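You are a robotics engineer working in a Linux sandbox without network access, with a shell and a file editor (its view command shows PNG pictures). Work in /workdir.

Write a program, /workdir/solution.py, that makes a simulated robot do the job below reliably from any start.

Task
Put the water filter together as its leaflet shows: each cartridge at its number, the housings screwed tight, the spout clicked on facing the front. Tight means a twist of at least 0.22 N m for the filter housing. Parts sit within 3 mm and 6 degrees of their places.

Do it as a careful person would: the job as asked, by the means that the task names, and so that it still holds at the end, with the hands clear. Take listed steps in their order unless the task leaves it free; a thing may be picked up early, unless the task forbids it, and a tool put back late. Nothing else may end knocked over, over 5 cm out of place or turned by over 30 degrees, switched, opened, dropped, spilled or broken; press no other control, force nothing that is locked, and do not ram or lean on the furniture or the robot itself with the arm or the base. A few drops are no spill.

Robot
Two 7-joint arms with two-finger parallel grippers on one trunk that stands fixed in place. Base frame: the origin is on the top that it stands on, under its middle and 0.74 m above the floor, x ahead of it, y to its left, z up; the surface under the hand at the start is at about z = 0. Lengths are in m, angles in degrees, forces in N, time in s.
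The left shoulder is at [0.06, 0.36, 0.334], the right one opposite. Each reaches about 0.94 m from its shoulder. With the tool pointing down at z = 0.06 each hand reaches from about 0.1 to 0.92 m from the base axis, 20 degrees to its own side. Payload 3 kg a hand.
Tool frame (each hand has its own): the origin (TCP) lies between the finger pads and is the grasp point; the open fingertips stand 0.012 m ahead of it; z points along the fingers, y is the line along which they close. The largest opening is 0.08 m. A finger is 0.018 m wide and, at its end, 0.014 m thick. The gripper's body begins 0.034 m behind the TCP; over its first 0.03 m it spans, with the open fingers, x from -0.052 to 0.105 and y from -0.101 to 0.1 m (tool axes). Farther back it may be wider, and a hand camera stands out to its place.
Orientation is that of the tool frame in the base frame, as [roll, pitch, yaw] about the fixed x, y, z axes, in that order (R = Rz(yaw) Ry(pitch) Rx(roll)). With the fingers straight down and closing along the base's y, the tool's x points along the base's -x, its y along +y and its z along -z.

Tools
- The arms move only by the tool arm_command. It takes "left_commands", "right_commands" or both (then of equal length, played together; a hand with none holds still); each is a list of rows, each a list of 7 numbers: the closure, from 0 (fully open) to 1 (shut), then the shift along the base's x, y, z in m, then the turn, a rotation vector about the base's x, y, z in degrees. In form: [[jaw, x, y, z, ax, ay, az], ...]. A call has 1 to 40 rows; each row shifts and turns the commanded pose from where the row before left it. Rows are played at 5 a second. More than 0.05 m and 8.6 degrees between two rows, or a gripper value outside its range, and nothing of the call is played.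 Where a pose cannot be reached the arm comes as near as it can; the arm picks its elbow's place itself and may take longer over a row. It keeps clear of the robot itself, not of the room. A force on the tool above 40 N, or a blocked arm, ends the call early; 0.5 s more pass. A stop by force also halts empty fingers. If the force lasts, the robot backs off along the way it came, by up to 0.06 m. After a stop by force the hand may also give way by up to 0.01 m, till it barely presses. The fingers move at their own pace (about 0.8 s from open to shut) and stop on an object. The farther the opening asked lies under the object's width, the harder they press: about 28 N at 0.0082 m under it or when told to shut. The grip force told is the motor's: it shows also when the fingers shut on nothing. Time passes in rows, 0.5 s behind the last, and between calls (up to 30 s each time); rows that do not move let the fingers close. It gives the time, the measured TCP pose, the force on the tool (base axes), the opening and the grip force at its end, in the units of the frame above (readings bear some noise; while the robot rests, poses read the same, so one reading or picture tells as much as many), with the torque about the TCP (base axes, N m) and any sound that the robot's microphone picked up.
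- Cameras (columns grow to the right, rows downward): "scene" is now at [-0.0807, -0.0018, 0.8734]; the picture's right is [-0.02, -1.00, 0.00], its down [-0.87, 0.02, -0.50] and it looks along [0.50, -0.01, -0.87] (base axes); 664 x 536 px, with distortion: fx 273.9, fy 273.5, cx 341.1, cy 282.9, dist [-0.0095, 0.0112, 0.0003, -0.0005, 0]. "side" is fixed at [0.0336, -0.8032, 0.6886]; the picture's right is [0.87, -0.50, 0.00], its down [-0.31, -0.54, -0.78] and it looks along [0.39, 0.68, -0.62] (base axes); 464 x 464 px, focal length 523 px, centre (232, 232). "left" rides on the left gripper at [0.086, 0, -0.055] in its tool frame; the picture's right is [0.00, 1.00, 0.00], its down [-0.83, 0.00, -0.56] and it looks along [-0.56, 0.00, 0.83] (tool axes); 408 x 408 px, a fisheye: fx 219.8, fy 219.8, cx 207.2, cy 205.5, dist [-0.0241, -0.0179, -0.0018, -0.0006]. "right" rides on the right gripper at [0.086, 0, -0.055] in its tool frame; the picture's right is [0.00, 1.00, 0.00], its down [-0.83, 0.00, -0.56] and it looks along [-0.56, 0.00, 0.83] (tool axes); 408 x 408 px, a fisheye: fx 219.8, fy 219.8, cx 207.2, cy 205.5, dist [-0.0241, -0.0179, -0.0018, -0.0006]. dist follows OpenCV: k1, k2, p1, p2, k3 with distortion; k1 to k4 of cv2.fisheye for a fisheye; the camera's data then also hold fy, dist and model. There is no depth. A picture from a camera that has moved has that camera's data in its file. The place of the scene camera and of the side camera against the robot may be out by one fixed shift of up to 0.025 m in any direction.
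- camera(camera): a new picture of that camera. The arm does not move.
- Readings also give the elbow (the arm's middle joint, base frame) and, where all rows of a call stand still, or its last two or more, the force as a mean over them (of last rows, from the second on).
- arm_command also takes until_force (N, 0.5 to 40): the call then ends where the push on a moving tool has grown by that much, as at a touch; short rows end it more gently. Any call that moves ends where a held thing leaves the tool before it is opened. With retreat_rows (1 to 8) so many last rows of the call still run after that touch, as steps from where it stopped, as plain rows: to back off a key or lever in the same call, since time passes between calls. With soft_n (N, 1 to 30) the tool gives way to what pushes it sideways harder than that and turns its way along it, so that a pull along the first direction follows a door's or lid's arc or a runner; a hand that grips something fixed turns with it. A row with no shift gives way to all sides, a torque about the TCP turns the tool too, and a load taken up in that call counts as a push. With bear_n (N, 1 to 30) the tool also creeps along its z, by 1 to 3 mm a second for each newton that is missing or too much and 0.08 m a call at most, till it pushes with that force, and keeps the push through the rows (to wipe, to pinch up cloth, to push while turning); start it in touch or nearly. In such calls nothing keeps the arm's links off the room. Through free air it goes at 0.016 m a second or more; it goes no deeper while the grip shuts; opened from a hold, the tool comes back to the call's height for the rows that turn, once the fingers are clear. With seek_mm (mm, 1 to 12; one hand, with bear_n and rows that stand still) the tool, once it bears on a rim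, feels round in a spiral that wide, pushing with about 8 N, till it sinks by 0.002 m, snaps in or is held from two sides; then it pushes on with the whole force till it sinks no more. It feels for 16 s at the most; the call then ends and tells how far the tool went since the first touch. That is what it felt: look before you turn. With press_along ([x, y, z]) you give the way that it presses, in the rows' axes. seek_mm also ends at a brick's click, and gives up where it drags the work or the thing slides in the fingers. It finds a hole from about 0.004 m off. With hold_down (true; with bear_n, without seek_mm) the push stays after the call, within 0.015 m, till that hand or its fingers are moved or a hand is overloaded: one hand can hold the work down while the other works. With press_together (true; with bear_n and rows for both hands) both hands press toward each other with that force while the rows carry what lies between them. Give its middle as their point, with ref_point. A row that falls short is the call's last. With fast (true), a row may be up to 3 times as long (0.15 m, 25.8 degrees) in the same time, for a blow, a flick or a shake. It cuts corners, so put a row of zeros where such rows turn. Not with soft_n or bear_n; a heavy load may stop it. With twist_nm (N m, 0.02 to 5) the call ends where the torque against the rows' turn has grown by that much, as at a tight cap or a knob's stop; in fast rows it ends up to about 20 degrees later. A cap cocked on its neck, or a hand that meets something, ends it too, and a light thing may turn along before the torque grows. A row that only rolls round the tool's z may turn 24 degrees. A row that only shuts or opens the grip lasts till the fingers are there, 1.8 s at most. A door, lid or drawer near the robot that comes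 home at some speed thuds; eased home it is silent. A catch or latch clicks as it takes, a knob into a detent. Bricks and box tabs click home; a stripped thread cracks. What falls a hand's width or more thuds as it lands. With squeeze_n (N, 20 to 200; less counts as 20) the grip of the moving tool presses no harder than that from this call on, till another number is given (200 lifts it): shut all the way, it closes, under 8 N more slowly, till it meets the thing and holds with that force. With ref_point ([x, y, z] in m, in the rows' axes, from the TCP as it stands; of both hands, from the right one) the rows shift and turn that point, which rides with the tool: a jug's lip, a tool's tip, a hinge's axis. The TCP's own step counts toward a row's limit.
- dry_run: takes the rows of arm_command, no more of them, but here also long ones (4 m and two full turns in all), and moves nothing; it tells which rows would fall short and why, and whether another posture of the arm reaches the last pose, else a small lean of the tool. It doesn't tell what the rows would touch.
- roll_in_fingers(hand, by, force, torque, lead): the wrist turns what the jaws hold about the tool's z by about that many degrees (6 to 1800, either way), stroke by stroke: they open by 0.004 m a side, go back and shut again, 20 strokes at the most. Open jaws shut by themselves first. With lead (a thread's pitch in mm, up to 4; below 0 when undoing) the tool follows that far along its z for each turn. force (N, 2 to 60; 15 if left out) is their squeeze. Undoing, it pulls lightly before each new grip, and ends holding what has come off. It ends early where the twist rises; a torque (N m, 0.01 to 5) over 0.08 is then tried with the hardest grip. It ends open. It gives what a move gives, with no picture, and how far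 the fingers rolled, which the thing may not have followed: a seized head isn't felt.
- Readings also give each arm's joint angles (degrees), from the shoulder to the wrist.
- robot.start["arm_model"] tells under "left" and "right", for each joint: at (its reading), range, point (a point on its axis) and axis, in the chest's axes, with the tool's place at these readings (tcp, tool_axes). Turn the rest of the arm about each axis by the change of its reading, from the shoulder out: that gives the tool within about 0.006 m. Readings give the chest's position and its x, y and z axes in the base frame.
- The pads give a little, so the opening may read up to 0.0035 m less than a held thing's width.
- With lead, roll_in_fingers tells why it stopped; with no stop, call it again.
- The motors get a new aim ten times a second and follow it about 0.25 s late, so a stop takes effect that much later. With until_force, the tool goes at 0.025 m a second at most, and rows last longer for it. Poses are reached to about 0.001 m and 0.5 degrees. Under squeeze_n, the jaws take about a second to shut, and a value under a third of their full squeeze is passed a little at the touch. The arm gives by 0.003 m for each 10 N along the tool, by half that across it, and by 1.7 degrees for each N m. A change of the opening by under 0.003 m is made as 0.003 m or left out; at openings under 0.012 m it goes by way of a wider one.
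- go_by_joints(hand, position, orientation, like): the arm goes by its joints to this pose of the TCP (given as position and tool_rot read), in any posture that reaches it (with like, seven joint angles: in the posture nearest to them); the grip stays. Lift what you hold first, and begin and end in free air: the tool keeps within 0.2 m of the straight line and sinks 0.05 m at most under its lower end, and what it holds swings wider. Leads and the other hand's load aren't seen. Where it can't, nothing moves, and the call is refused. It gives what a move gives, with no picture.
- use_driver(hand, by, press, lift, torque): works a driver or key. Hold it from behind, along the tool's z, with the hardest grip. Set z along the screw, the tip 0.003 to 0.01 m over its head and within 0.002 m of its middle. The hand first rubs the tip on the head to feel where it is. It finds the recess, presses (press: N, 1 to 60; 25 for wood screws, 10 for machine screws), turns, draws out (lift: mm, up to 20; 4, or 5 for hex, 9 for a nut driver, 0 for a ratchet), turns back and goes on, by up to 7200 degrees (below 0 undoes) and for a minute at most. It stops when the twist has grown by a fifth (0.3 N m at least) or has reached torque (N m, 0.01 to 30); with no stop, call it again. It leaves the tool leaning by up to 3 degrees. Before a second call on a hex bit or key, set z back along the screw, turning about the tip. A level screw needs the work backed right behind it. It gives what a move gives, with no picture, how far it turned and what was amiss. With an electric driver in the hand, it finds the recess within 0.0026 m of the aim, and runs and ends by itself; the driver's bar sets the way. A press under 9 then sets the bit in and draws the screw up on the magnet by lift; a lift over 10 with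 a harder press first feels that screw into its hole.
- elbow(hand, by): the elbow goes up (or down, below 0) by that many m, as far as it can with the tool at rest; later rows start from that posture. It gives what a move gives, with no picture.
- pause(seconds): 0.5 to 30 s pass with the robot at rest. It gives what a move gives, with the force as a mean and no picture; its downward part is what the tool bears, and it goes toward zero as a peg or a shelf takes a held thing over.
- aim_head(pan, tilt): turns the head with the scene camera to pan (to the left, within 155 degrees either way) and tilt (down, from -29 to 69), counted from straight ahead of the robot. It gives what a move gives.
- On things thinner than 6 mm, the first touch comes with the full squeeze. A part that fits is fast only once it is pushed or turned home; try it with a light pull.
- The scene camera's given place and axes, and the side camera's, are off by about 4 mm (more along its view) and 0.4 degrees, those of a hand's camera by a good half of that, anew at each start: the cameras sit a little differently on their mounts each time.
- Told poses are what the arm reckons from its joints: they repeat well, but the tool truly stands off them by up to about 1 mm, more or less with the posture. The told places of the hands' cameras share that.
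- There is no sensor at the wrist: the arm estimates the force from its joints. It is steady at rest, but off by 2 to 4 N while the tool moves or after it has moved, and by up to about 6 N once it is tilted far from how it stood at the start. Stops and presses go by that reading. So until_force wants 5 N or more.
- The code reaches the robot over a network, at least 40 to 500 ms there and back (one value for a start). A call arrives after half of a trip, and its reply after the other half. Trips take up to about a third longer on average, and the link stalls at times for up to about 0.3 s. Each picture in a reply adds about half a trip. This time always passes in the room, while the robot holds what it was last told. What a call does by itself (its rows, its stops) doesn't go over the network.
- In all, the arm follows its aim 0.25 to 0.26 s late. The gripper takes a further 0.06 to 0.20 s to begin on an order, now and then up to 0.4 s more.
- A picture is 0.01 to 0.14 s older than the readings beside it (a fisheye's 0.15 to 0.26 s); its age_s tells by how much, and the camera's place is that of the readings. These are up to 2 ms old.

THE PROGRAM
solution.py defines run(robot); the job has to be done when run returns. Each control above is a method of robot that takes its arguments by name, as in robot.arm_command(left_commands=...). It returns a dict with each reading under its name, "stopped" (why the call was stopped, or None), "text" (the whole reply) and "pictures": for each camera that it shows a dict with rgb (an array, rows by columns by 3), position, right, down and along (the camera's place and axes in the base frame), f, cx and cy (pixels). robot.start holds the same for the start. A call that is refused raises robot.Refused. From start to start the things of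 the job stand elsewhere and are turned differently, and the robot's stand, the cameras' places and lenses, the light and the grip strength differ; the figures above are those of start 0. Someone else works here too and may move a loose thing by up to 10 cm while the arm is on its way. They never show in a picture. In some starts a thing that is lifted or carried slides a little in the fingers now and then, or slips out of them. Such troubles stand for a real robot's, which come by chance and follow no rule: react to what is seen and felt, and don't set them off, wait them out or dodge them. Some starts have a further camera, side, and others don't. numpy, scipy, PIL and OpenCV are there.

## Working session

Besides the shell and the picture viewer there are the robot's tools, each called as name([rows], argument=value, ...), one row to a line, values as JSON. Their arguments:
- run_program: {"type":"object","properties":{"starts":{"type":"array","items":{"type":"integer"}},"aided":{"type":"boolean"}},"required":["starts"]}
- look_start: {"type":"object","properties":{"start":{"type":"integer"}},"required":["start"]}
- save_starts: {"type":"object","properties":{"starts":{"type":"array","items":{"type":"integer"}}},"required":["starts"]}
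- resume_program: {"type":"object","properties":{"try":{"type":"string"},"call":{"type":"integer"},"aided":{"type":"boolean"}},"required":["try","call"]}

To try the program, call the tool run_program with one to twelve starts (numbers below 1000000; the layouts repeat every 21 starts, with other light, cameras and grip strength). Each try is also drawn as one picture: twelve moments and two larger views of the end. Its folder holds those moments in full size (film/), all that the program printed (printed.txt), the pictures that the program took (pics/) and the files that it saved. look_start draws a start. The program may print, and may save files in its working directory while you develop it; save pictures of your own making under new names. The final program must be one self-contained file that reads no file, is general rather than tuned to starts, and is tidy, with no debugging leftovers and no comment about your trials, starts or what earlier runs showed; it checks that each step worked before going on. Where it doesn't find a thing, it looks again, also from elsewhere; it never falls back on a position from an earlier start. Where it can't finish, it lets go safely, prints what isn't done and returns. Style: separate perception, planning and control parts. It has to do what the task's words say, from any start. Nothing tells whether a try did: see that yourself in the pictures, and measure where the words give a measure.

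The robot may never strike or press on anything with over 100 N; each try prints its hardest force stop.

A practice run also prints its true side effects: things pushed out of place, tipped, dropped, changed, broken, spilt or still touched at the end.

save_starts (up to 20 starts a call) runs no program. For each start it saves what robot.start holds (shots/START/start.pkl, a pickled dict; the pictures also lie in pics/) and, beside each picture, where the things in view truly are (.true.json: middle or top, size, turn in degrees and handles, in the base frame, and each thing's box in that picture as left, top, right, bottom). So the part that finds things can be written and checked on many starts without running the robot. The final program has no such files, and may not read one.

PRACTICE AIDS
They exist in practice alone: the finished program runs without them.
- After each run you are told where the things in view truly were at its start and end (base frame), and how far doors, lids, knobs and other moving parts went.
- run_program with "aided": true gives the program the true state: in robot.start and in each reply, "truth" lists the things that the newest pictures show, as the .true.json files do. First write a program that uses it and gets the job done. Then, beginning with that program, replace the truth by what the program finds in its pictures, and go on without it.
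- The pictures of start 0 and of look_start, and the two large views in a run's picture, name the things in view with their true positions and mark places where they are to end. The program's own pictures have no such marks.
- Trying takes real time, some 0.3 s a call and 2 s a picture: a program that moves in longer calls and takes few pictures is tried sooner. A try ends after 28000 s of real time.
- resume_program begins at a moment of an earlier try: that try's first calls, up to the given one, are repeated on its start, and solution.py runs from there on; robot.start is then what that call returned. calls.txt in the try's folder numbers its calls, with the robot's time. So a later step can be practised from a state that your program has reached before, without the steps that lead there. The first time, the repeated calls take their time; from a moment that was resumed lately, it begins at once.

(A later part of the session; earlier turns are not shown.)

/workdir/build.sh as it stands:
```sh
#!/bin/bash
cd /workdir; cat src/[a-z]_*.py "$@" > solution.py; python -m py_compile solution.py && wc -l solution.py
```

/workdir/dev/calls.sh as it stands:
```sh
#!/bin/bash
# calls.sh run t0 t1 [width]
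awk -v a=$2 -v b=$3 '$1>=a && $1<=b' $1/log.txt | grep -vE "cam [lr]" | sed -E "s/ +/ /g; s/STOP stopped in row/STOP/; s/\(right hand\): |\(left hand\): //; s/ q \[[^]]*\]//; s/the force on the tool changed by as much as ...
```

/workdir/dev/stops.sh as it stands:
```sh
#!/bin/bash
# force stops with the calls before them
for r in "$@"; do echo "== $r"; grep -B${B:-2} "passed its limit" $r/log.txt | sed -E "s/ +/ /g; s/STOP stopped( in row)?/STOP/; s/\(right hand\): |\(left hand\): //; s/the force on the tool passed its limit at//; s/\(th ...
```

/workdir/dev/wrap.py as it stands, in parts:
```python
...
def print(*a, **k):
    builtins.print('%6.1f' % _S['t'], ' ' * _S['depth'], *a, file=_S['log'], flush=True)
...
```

```bash
cd /workdir; cat > /tmp/t.py <<'E'
import sys
L = [l.split() for l in open(sys.argv[1] + "/calls.txt")]
lo, hi = int(sys.argv[2]), int(sys.argv[3]); out = []
for p, l in zip(L, L[1:]):
    n = int(l[0])
    if lo <= n <= hi:
        c = {"arm_command": "", "camera": "C", "dry_run": "D", "go_by_joints": "J"}[l[3]]
        out.append(("[%d] " % n if n % 10 == 0 else "") + (c if c in ("C", "D", "J") else "%.1f" % (float(l[1]) - float(p[1]))))
print(" ".join(out))
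E
echo 110; python /tmp/t.py runs/062_start110 480 801; echo 114;  python /tmp/t.py runs/062_start114 400 811; echo 112; python /tmp/t.py runs/062_start112 330 677; echo ref; python /tmp/t.py runs/063_start110 430 500; dev/calls.sh runs/063_start110 0 2000 120 | awk '/#(43[0-9]|44[0-9]|45[0-9]) /' | cut -c1-120 | head -30
```

```text
110
[480] C J D C 1.2 C 1.7 1.4 3.8 1.7 [490] 1.4 1.4 J D 1.0 1.4 C 2.1 1.7 8.6 [500] 2.1 3.0 0.8 0.8 1.6 8.6 1.4 3.0 0.9 0.8 [510] 1.7 10.2 1.2 3.0 1.5 10.2 1.4 3.0 0.8 1.5 [520] 5.3 1.6 2.0 1.0 0.8 0.8 1.9 1.2 1.1 1.2 [530] 1.2 1.2 1.2 1.2 1.2 1.2 1.2 4.4 J D [540] 1.4 1.8 3.2 1.2 18.6 J D C 2.9 C [550] 2.9 1.5 2.6 C J J J J J J [560] D C 2.5 1.4 J J J C J C [570] J C J C J J C J C J [580] J C 22.2 J D C 3.2 C 2.9 1.7 [590] 2.8 C J J D C 1.1 C 1.7 0.7 [600] 1.6 1.1 17.2 1.1 12.6 1.6 1.4 2.0 J J [610] J D 2.1 1.4 C 2.2 1.0 9.0 1.2 0.8 [620] 3.0 1.5 10.7 2.0 3.0 0.8 1.7 9.3 1.7 3.1 [630] 1.5 13.8 1.2 3.0 0.9 0.8 1.7 5.1 1.7 2.1 [640] 0.9 0.8 1.5 1.2 1.2 1.2 1.2 1.2 1.2 1.2 [650] 1.2 1.2 1.2 1.2 1.2 1.2 1.2 1.2 1.2 1.2 [660] 1.2 1.2 1.0 1.0 1.0 0.8 1.6 1.3 1.2 1.2 [670] 1.1 1.2 1.2 1.2 1.2 1.2 1.3 1.2 1.2 1.2 [680] 1.2 1.2 1.3 1.2 1.2 1.2 1.2 1.1 0.9 0.8 [690] 1.7 5.5 1.2 1.2 1.4 1.0 0.8 1.5 1.2 1.2 [700] 1.1 1.3 1.1 1.2 1.3 1.1 1.2 1.3 1.2 1.2 [710] 1.1 1.2 1.2 1.2 1.2 1.2 1.4 1.2 1.0 4.4 [720] J D 1.4 1.8 2.9 J D 1.4 1.4 C [730] 2.2 1.0 0.8 0.8 2.0 1.2 1.1 1.2 1.2 1.2 [740] 1.2 1.2 1.2 1.2 1.2 1.2 1.2 1.9 1.2 1.2 [750] 1.2 1.2 1.2 1.9 1.2 1.0 1.0 0.8 1.7 2.2 [760] 1.2 1.2 1.0 1.0 0.8 0.8 1.5 1.2 1.2 1.2 [770] 4.4 J D 1.6 1.8 3.3 1.2 2.7 J J [780] D C 3.3 C 3.1 1.2 3.2 C J D [790] C 2.8 C 1.7 0.8 2.2 1.2 1.7 1.2 1.6 [800] C J
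114
[400] C 3.5 C 3.1 1.7 3.5 C J D C [410] 1.2 C 1.7 0.7 0.8 0.7 0.8 2.5 1.0 1.5 [420] 1.7 1.3 0.8 J D 1.4 1.7 2.5 1.1 8.6 [430] J D C 3.6 C 2.4 0.8 1.7 2.5 C [440] J D C 1.0 C 1.6 0.8 0.9 0.7 1.4 [450] 3.7 1.7 1.7 1.2 J D 1.0 1.4 C 2.3 [460] 1.6 11.0 2.0 2.9 0.8 1.7 9.3 1.6 2.9 0.8 [470] 1.5 12.5 1.2 2.9 1.5 8.6 1.1 3.0 0.7 1.5 [480] 5.2 1.7 2.2 0.9 0.8 0.8 1.6 1.2 1.1 1.2 [490] 1.1 1.2 1.2 1.1 1.2 1.1 1.2 4.4 J D [500] 1.3 2.0 3.0 1.2 7.1 J D C 2.9 C [510] 2.8 1.6 2.6 C J D C 1.1 C 1.7 [520] 1.4 3.7 1.6 2.2 3.7 3.8 1.1 J D 1.0 [530] 1.4 C J C J C J C J C [540] J J C J C J J C J J [550] D 1.3 1.4 C 2.3 1.5 8.8 1.6 0.7 0.8 [560] 3.0 0.7 1.7 10.5 1.6 3.0 1.6 9.8 2.7 2.9 [570] 0.8 1.7 8.5 1.4 2.9 1.5 6.0 1.3 3.8 3.7 [580] 4.4 J D 1.3 2.0 3.0 1.2 J D 1.4 [590] 1.3 C 2.1 1.2 0.7 0.8 1.6 1.2 1.2 1.1 [600] 1.2 1.1 1.2 1.1 1.2 1.4 4.3 J D 1.3 [610] 2.0 3.0 1.2 5.9 J J D C 3.2 C [620] 2.9 1.6 3.0 C J J D C 1.0 C [630] 1.7 0.8 0.8 0.7 0.8 0.8 0.8 0.8 1.3 3.8 [640] 1.7 1.2 1.6 J D 1.0 1.3 C 2.3 1.0 [650] 8.5 1.2 2.9 1.5 12.5 1.6 3.1 1.7 8.5 1.8 [660] 2.9 0.8 1.7 9.3 1.2 2.9 0.8 1.7 5.1 1.6 [670] 1.9 1.2 0.7 1.5 1.2 1.1 1.2 1.2 1.1 1.2 [680] 1.1 1.2 1.1 1.2 1.1 1.2 1.1 1.2 1.2 1.1 [690] 1.2 1.1 1.6 1.2 1.0 1.0 0.8 1.6 1.2 1.1 [700] 1.2 1.2 1.1 1.2 1.1 1.2 1.1 1.2 1.1 1.2 [710] 1.2 1.1 1.2 1.1 1.2 1.2 1.9 1.2 1.0 0.9 [720] 0.8 1.6 7.2 1.2 1.1 2.6 0.9 0.8 1.7 1.1 [730] 1.2 1.2 1.1 1.2 1.1 1.2 1.1 1.2 1.1 1.2 [740] 1.2 1.1 1.2 1.1 1.2 1.1 1.2 1.1 1.2 1.1 [750] 1.6 1.0 0.7 1.0 4.4 J D 1.4 1.7 3.0 [760] 1.2 J D 1.3 1.4 C 2.1 1.2 0.7 0.8 [770] 1.5 1.1 1.2 1.1 1.2 1.1 1.2 1.2 1.1 1.6 [780] 4.4 J D 1.3 2.0 3.1 1.1 2.6 J J [790] D C 3.1 C 2.7 1.1 2.8 C J D [800] C 2.7 C 1.5 0.8 2.2 1.6 1.9 1.3 1.5 [810] C J
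112
[330] C 3.1 C 2.9 1.6 2.7 C J J J [340] J D 1.1 J J 1.1 J J D C [350] 3.4 2.1 1.1 2.0 C 4.9 J J D C [360] 4.5 C 3.4 0.9 1.6 3.7 C J D C [370] 1.4 C 1.8 0.9 1.0 0.9 0.9 2.8 1.4 2.1 [380] 1.3 1.7 J D 2.3 2.0 2.6 1.3 9.3 J [390] D C 3.8 C 2.8 1.5 2.7 C J D [400] C 1.3 C 1.8 1.0 1.5 3.9 1.9 1.8 1.3 [410] J D 1.3 1.5 C 2.5 1.4 9.4 3.0 0.9 [420] 0.9 3.1 1.4 10.3 1.8 3.1 0.9 1.5 8.7 2.2 [430] 3.1 1.3 10.7 3.6 0.9 0.9 3.1 1.0 1.3 6.1 [440] 1.8 2.1 1.4 0.9 1.3 1.4 1.3 1.3 1.3 1.3 [450] 1.4 1.3 1.3 1.3 1.4 1.3 1.7 4.6 J D [460] 2.3 2.0 3.2 1.4 7.1 J D C 3.1 C [470] 2.6 1.6 2.7 C J D C 1.2 C 2.7 [480] 0.9 1.0 0.9 0.9 0.9 0.9 1.5 4.0 1.6 1.8 [490] 3.9 1.3 J D 1.2 1.5 C 2.5 1.3 13.3 [500] 1.7 3.1 0.9 1.3 8.9 1.8 3.1 1.3 9.1 1.7 [510] 3.2 0.9 1.6 8.7 1.8 3.1 0.9 0.9 1.5 5.5 [520] 2.7 2.1 1.1 0.9 1.0 0.9 1.4 1.3 1.3 1.3 [530] 1.4 1.3 1.3 1.3 1.4 1.3 1.3 1.3 1.4 4.5 [540] J D 2.6 2.1 3.1 1.3 J J D C [550] 3.1 C 2.9 1.5 2.8 C J J J D [560] C 3.7 2.2 1.4 2.0 C 7.0 J J J [570] D C 3.4 C 2.9 1.5 2.9 C J J [580] D C 1.5 C 1.8 1.6 3.9 1.8 1.3 2.1 [590] J D 1.1 1.7 C 2.5 1.6 9.4 2.7 1.0 [600] 3.3 0.9 0.9 1.4 8.7 1.5 3.1 1.4 8.7 1.3 [610] 3.1 1.0 1.3 8.7 1.7 3.1 1.5 6.1 2.2 2.2 [620] 1.3 1.1 1.3 1.3 1.4 1.3 1.3 1.4 1.3 1.3 [630] 1.3 1.3 1.3 1.3 1.4 1.3 1.4 1.3 1.3 1.3 [640] 1.4 4.5 J D 2.3 2.2 3.2 1.3 3.4 J [650] J J D C 3.2 C 2.8 1.5 2.9 C [660] J J D C 3.0 C 1.9 0.9 2.5 1.8 [670] 1.8 1.4 1.6 C J
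ref
[430] 1.5 5.6 1.6 2.0 1.2 0.8 0.9 0.8 1.7 1.2 [440] 1.2 1.2 1.2 1.2 1.1 1.3 1.1 1.2 1.3 1.6 [450] 4.4 J D 1.4 1.8 3.1 1.3 J J D [460] C 3.1 C 2.9 1.7 2.8 C J J D [470] C 1.2 C 1.8 1.4 3.8 1.8 1.4 1.6 J [480] J D 1.4 1.4 C 2.1 0.8 1.5 8.6 1.6 [490] 3.0 0.8 1.5 8.6 1.6 3.0 1.5 8.6 1.8 3.1 [500] 0.8
 715.9 . #430 arm l 1 x [0] {squeeze_n: 40} -> [319.5 61.8 137.5] [-179.7 0.2 -120.4] F [-0.6 -0.2 -0.2] Mz 0.06 gap 51.
 721.5 . #431 arm l 23 x [0. 0. -1.1 0.8 0. -134.1] {twist_nm: 0.45} -> [319.5 61.1 136.5] [-179.9 0.1 105.6] F [1. -4.9
 723.1 . #432 arm l 3 x [0] -> [319.5 61.1 136.4] [-179.9 0.1 105.3] F [-0.1 0. -0.8] Mz 0.04 gap 63.5 0.1 
 725.1 . #433 arm l 7 x [0. 0. 0. 0.2 0.3 134.5] -> [319.3 61.8 137.6] [179.5 -0.2 -119.7] F [0.8 -1.3 -0.5] Mz 0.05 gap
 726.3 . #434 arm l 3 x [-0.2 0.1 -8.5 -0.1 -0.4 -0.2] {until_force: 12} -> [319.2 61.5 128.6] [179.9 0. -120.] F [1.3 -
 727.1 . #435 arm l 1 x [-0.2 0.4 -1.3 -0. -0.1 -0.] {until_force: 12} -> [319.3 62.7 127.7] [179.9 0. -120.] F [0.4 -1.
 728.0 . #436 arm l 1 x [-0.2 -0.6 -0.6 -0. -0.1 -0.] {until_force: 12} -> [318.1 61.5 126.9] [179.9 0. -120.] F [0.6 -1
 728.8 . #437 arm l 1 x [0.7 0.4 0.1 -0. -0.1 -0.] {until_force: 12} -> [319.4 61.4 127.] [179.9 0. -120.] F [0.5 -1.4 -
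 730.5 . #438 arm l 1 x [0] {squeeze_n: 40} -> [319.5 61.9 126.7] [-179.8 0.2 -120.] F [0.8 -0.9 -0.5] Mz 0.0 gap 51.5 2
 731.7 . #439 arm l 3 x [0. 0. 0. 0. 0. -2.] -> [319.5 61.9 126.7] [-179.8 0.2 -122.1] F [0.9 -1.3 -0.3] Mz 0.16 gap 51.
 732.9 . #440 arm l 3 x [0. 0. 0. 0. 0. -2.] -> [319.5 61.9 126.7] [-179.8 0.2 -124.] F [1. -0.6 0.3] Mz -0.02 gap 51.5 
 734.1 . #441 arm l 3 x [0. 0. 0. 0. 0. -2.] -> [319.5 61.9 126.6] [-179.8 0.2 -126.1] F [1.1 -0.2 0.1] Mz 0.18 gap 51.5
 735.3 . #442 arm l 3 x [0. 0. 0. 0. 0. -2.] -> [319.6 61.9 126.6] [-179.8 0.2 -128.1] F [0.8 -0.3 -0.6] Mz 0.24 gap 51.
 736.5 . #443 arm l 3 x [0. 0. 0. 0. 0. -2.] -> [319.6 61.8 126.6] [-179.8 0.2 -130.] F [0.1 -0.8 0.2] Mz -0.08 gap 51.5
 737.6 . #444 arm l 3 x [0. 0. 0. 0. 0. -2.] -> [319.6 61.8 126.6] [-179.8 0.2 -132.2] F [1.5 -1.6 0.1] Mz 0.2 gap 51.5 
 738.9 . #445 arm l 3 x [0. 0. 0. 0. 0. -2.] -> [319.6 61.8 126.6] [-179.8 0.2 -133.8] F [-1.9 -0.5 4.5] Mz 0.31 gap 51.
 740.0 . #446 arm l 3 x [0. 0. 0. 0. 0. -2.] -> [319.7 61.8 126.6] [-179.9 0.1 -135.4] F [3.9 -3. -1.6] Mz 0.48 gap 51.5
 741.2 . #447 arm l 3 x [0. 0. 0. 0. -0. -1.] -> [319.7 61.9 126.6] [-179.8 0.1 -136.2] F [2. -2.2 -0.3] Mz 0.69 gap 51.
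 742.5 . #448 arm l 3 x [0. 0. 0. 0. -0. -1.] -> [319.8 62. 126.6] [-179.9 0. -137.1] F [5. -1.4 0.1] Mz 0.76 gap 51.5 2
 744.1 . #449 arm l 3 x [0] -> [319.7 61.9 126.5] [-179.9 0. -137.2] F [1.2 -0.7 -0.2] Mz -0.03 gap 63.2 0.0 
 748.5 . #450 arm l 19 x [0. 0. 36. 0] {until_force: 10} -> [319.2 61.8 163.4] [-179.9 0. -138.1] F [0.2 -0.9 -0.9] Mz -
 751.1 . #451 go_ l -> [319. 61.8 208.7] [-179.9 0. 149.8] F [0.3 -0.7 -0.9] Mz -0.1 gap 63.2 0.0 
 752.6 . #453 arm l 1 x [0] -> [319.1 61.9 208.7] [-179.9 0. 149.8] F [0.3 -0.7 -0.9] Mz -0.11 gap 0.0 14.7 
 754.4 . #454 arm l 6 x [-0.1 0.1 -29.7 0.1 -0.1 0.2] {until_force: 9} -> [319.5 62.2 179.2] [-179.9 0.1 149.9] F [-0.1 
 757.5 . #455 arm l 13 x [0. 0. -25. 0] {until_force: 7} -> [319.3 62.2 159.7] [-179.9 0. 150.4] F [-0.5 -1.4 0.5] Mz 0.
 758.8 . #456 arm l 3 x [0.1 0.1 70] -> [318.4 62.3 229.2] [-179.9 0.1 150.4] F [0.2 -0.5 -0.1] Mz -0.19 gap 0.0 14.6 
 766.3 . #457 go_ l -> [460.5 420.3 360.2] [-179.6 -21.9 179.8] F [-0.5 -1.2 -0.6] Mz 0.13 gap 0.0 14.5 
 767.6 . #458 go_ r -> [378.5 -255.3 240.5] [-179.9 -27.7 -165.] F [1.2 -3.8 1.7] Mz -0.05 gap 69.8 0.1 
```

```bash
cd /workdir; cat > solution.py <<'E'
def run(robot):
    print(robot.start["stopped"])
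    print(robot.start["text"][:900])
E
```

```text
(no output)
```

resume_program(try="runs/062_start110", call=604, aided=true)

```text
start 110: the program ran to its end; ended at 1104 s after 0 calls; force stops 0; side effects: filter bowl3 is still touched; picture: runs/064_start110/film.png
truly, at the start (base frame, m): sealing ring middle [0.327, 0.199, 0.021], turned -91.0 degrees; sediment cartridge middle [0.413, 0.285, 0.048], turned -106.0 degrees; end cap middle [0.241, -0.348, 0.007], turned 11.0 degrees; sealing ring middle [0.399, 0.198, 0.021], turned -91.0 degrees; carbon cartridge middle [0.236, 0.307, 0.048], turned 165.0 degrees; end cap middle [0.187, -0.227, 0.007], turned 93.0 degrees; sealing ring middle [0.471, 0.197, 0.021], turned -91.0 degrees; block cartridge middle [0.332, 0.479, 0.048], turned 36.0 degrees; end cap middle [0.218, -0.506, 0.007], turned 27.0 degrees; filter housing middle [0.3, -0.276, 0.052], turned -105.0 degrees; filter housing middle [0.387, -0.263, 0.052], turned -87.0 degrees; filter housing middle [0.518, -0.205, 0.026], turned 15.0 degrees; filter spout middle [0.485, -0.11, 0.031], turned -143.0 degrees; filter leaflet middle [0.641, 0.067, 0.133], turned -91.0 degrees; seal rest middle [0.399, 0.198, 0.009], turned -91.0 degrees; water filter base middle [0.32, -0.043, 0.03], turned -90.0 degrees
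truly, at the end (base frame, m): sealing ring middle [0.321, -0.027, 0.04], turned -55.0 degrees; sediment cartridge middle [0.321, 0.063, 0.086], turned -136.0 degrees; end cap middle [0.321, -0.026, 0.132], turned 86.0 degrees; sealing ring middle [0.32, 0.063, 0.04], turned -68.0 degrees; carbon cartridge middle [0.321, -0.027, 0.086], turned 150.0 degrees; end cap middle [0.32, -0.115, 0.133], turned 60.0 degrees; sealing ring middle [0.32, -0.117, 0.041], turned 98.0 degrees; block cartridge middle [0.32, -0.116, 0.086], turned 147.0 degrees; end cap middle [0.321, 0.063, 0.132], turned 87.0 degrees; filter housing middle [0.321, -0.027, 0.095], turned -154.0 degrees; filter housing middle [0.321, 0.063, 0.095], turned -34.0 degrees; filter housing middle [0.32, -0.115, 0.112], turned -46.0 degrees; filter spout middle [0.485, -0.11, 0.031], turned -143.0 degrees; water filter base middle [0.321, -0.042, 0.03], turned -90.0 degrees; seal rest middle [0.398, 0.199, 0.009], turned -91.0 degrees; filter leaflet middle [0.641, 0.067, 0.133], turned -91.0 degrees
None
time_s: 1103.8
left_position: [0.4608, 0.4188, 0.3597]
left_tool_rot: [-180.0, -22.2, 179.9]
left_ft_force: [-0.3, -0.7, -0.9]
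left_mean force: [-0.33, -0.65, -0.91]
left_moment: [-0.04, 0.21, -0.11]
left_finger_gap: 0.0
left_grip_force: 18.2
left_joint angles: [-5.7, -11.9, -1.2, 125.2, -2.9, 88.8, -6.3]
left_elbow: [0.0749, 0.3631, 0.66]
right_position: [0.3228, -0.1194, 0.1459]
right_tool_rot: [-176.1, 62.6, -42.8]
right_ft_force: [1.5, -3.4, 3.3]
right_mean force: [1.05, -3.26, 2.97]
right_moment: [-0.26, -0.28, 0.15]
right_finger_gap: 0.0518
right_grip_force: 23.0
right_joint angles: [40.9, 9.5, -22.6, 147.8, 59.3, 76.8, -161.7]
right_elbow: [0.1771, -0.301, 0.6329]
right joints allow a turn about the tool's z of: [280.0, -40.0]
chest position: [-0.0001, -0.0, 0.334]
chest axes: [[1.0, 0.0, 0.0], [0.0, 1.0, 0.0], [0.0, 0.0, 1.0]]
head pan, tilt: [-1.2, 62.2]
```

```bash
cd /workdir; ./build.sh; cmp solution.py /tmp/final_a.py && echo "final restored"; B=1 W=230 dev/stops.sh $(for r in runs/04[5-9]_* runs/05[0-7]_*; do [ -f $r/log.txt ] && grep -q "passed its limit" $r/log.txt && echo $r; done) | grep -E "==|STOP" | sed -E 's/-> .*gap/gap/' | cut -c1-170 | head -60
```

```text
2454 solution.py
final restored
== runs/047_start28
2188.9 . #978 arm r 10 x [-23. 15.4 -39.3 -0. -0.1 0.3] {until_force: 9} gap 69.6 0.1 STOP 10  40 N 
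2615.5 . #1167 arm l 3 x [0. 0. 0. -0. -0. -2.] gap 51.6 39.7 STOP 2  41 N 
== runs/049_start43
 431.3 . #187 arm r 1 x [0] gap 45.1 0.0 STOP 1  40 N 
 433.2 . #188 arm r 3 x [0. 0. -6. -0. 0. -11.8] {until_force: 14} gap 45.1 0.2 STOP 3 the force on the tool changed by as much as was asked; the commanded pose now l 
 434.6 . #189 arm r 5 x [0. 0. -6. 0. -0.1 20.6] {until_force: 14} gap 45.1 0.0 STOP 2  40 N 
== runs/049_start44
1259.7 . #655 arm l 1 x [0] gap 55.5 1.0 STOP 1  46 N 
1294.7 . #674 arm l 3 x [0. 0. 0. 0. -0. -1.] gap 51.9 27.3 STOP 2  48 N 
1299.4 . #678 arm l 1 x [0] {squeeze_n: 40} gap 51.6 27.9 STOP 1  40 N 
1628.1 . #820 arm r 3 x [0. 0. 0. -0. 0. -1.] gap 51.0 27.8 STOP 3  71 N 
== runs/049_start49
2444.0 . #1011 arm r 3 x [0. 0. 0. 0. -0. -1.] gap 51.8 26.8 STOP 3  42 N 
== runs/051_start51
 110.4 . #59 arm l 5 x [0. 0. -6. -0. 0.1 23.9] {until_force: 14} gap 46.1 1.5 STOP 5  40 N 
 794.7 . #469 arm r 3 x [0. 0. 0. -0. -0. -1.] gap 51.5 30.6 STOP 2  40 N 
== runs/051_start54
 751.6 . #420 arm r 3 x [0. 0. 0. -0. -0. -2.] gap 51.4 39.8 STOP 3  40 N 
 753.2 . #421 arm r 1 x [0] gap 62.6 2.8 STOP 1  61 N 
 969.1 . #519 arm l 3 x [0. 0. 0. 0. 0. -2.] gap 50.7 40.2 STOP 3  40 N 
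 971.4 . #520 arm l 1 x [0] gap 51.9 1.4 STOP 1  72 N 
== runs/051_start55
 142.4 . #63 arm r 7 x [0. 0. -13. 0] {until_force: 6} gap 36.5 0.1 STOP 7  40 N 
 144.0 . #64 arm r 1 x [0. 0. -1. 0] gap 36.5 0.0 STOP 1  40 N 
 909.1 . #454 arm r 1 x [0] gap 56.6 1.4 STOP 1  65 N 
== runs/051_start57
1179.6 . #551 arm l 3 x [0. 0. 0. 0. 0. -2.] gap 51.0 35.2 STOP 3  40 N 
== runs/051_start59
 676.3 . #406 arm l 1 x [0] gap 57.7 0.0 STOP 1  112 N 
== runs/051_start60
 944.8 . #489 arm l 1 x [0] gap 62.2 0.1 STOP 1  42 N 
== runs/052_start52
 303.8 . #163 arm l 3 x [0. 0. 0. 0. 0. -1.] gap 51.0 22.0 STOP 2  40 N 
== runs/052_start53
 416.8 . #249 arm r 1 x [0] {squeeze_n: 40} gap 51.1 26.9 STOP 1  40 N 
== runs/052_start55
 731.7 . #364 arm r 1 x [1.2 3.8 0.9 -2. -4.7 -6.] {until_force: 14} gap 62.7 0.1 STOP 1  40 N 
== runs/053_start51
 222.8 . #127 arm r 6 x [0. 0. -11.7 0] {until_force: 23} gap 39.0 30.7 STOP 6  46 N 
== runs/053_start52
 126.6 . #78 arm l 7 x [0. 0. -13. 0] {until_force: 6} gap 36.2 0.1 STOP 7  40 N 
== runs/053_start53
 379.4 . #218 arm l 3 x [0. 0. 0. -0. -0. -2.] gap 51.9 43.7 STOP 3  40 N 
== runs/053_start55
 778.6 . #383 arm r 1 x [0] gap 62.3 0.0 STOP 1  61 N 
1640.2 . #842 arm r 3 x [0. 0. 0. -0. 0. -2.] gap 50.7 37.5 STOP 3  58 N 
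== runs/053_start56
1028.7 . #647 arm r 3 x [0. 0. 0. -0. -0. -1.] gap 52.0 27.4 STOP 2  40 N 
1065.2 . #671 arm r 16 x [0. 0. 1. -0.3 -0.3 120.] gap 52.0 26.4 STOP 2  40 N 
1145.1 . #724 arm r 16 x [0. 0. 1. 0.4 0.6 120.] gap 51.4 25.7 STOP 4  40 N 
== runs/053_start59
 396.1 . #230 arm r 3 x [0. 0. 0. -0. -0. -2.] gap 51.5 41.0 STOP 2  40 N 
1145.1 . #773 arm r 1 x [0. 0. 0. -0. 0. 0.9] gap 51.1 42.4 STOP 1  42 N 
== runs/055_start65
 822.4 . #479 arm l 16 x [0. 0. -76. 0] {until_force: 12} gap 51.1 38.4 STOP 6 the force on the tool changed by as much as was asked; the commanded pose now li 
 827.5 . #480 arm l 5 x [0] {bear_n: 12, seek_mm: 4, press_along: [0, 0, -1]} gap 51.5 38.1 STOP 5  62 N 
== runs/055_start67
 791.8 . #465 arm l 3 x [0] gap 58.5 0.1 STOP 2  45 N 
== runs/057_start73
```

```bash
cd /workdir; cmp solution.py runs/058_start100/solution.py && cmp solution.py runs/062_start120/solution.py && echo "solution.py is the file of all 21 unaided tries"; grep -c -E "open\(|pickle|truth" solution.py; grep -c "left the tool" runs/058_start1*/printed.txt runs/062_start1*/printed.txt | grep -v ":0"; grep -B4 "112 N" runs/051_start59/log.txt | cut -c1-60,120-200
```

```text
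solution.py is the file of all 21 unaided tries
0
runs/058_start102/printed.txt:1
runs/058_start104/printed.txt:2
runs/058_start107/printed.txt:1
runs/062_start110/printed.txt:3
runs/062_start116/printed.txt:5
runs/062_start117/printed.txt:2
runs/062_start120/printed.txt:1
 663.2     = track_base base at [271.3   4.5  30. ] lean 0.0
 665.5     . #403 arm l 8 x [  1.1  -1.5 -35.1   0.    0.   .  -90.] F [-0.3  0.  -1.3] Mz -0.08 gap 62.8 0.0  
 666.9     . #404 arm l 1 x [0. 0. 0. 0. 0. 0.] {'squeeze_n'.2 -1.2] Mz -0.08 gap 51.1 38.5  
 675.4     . #405 arm l 40 x [   0.     0.    -1.9   -0.4   9.9   -0.1   35.9] F [ 0.5 -0.3  1. ] Mz -0.07 gap 50.7 38.5  
 676.3     . #406 arm l 1 x [0. 0. 0. 0. 0. 0.]  -> [269.9 102 gap 57.7 0.0 STOP stopped in row 1 (left hand): the force on the tool passed i
```

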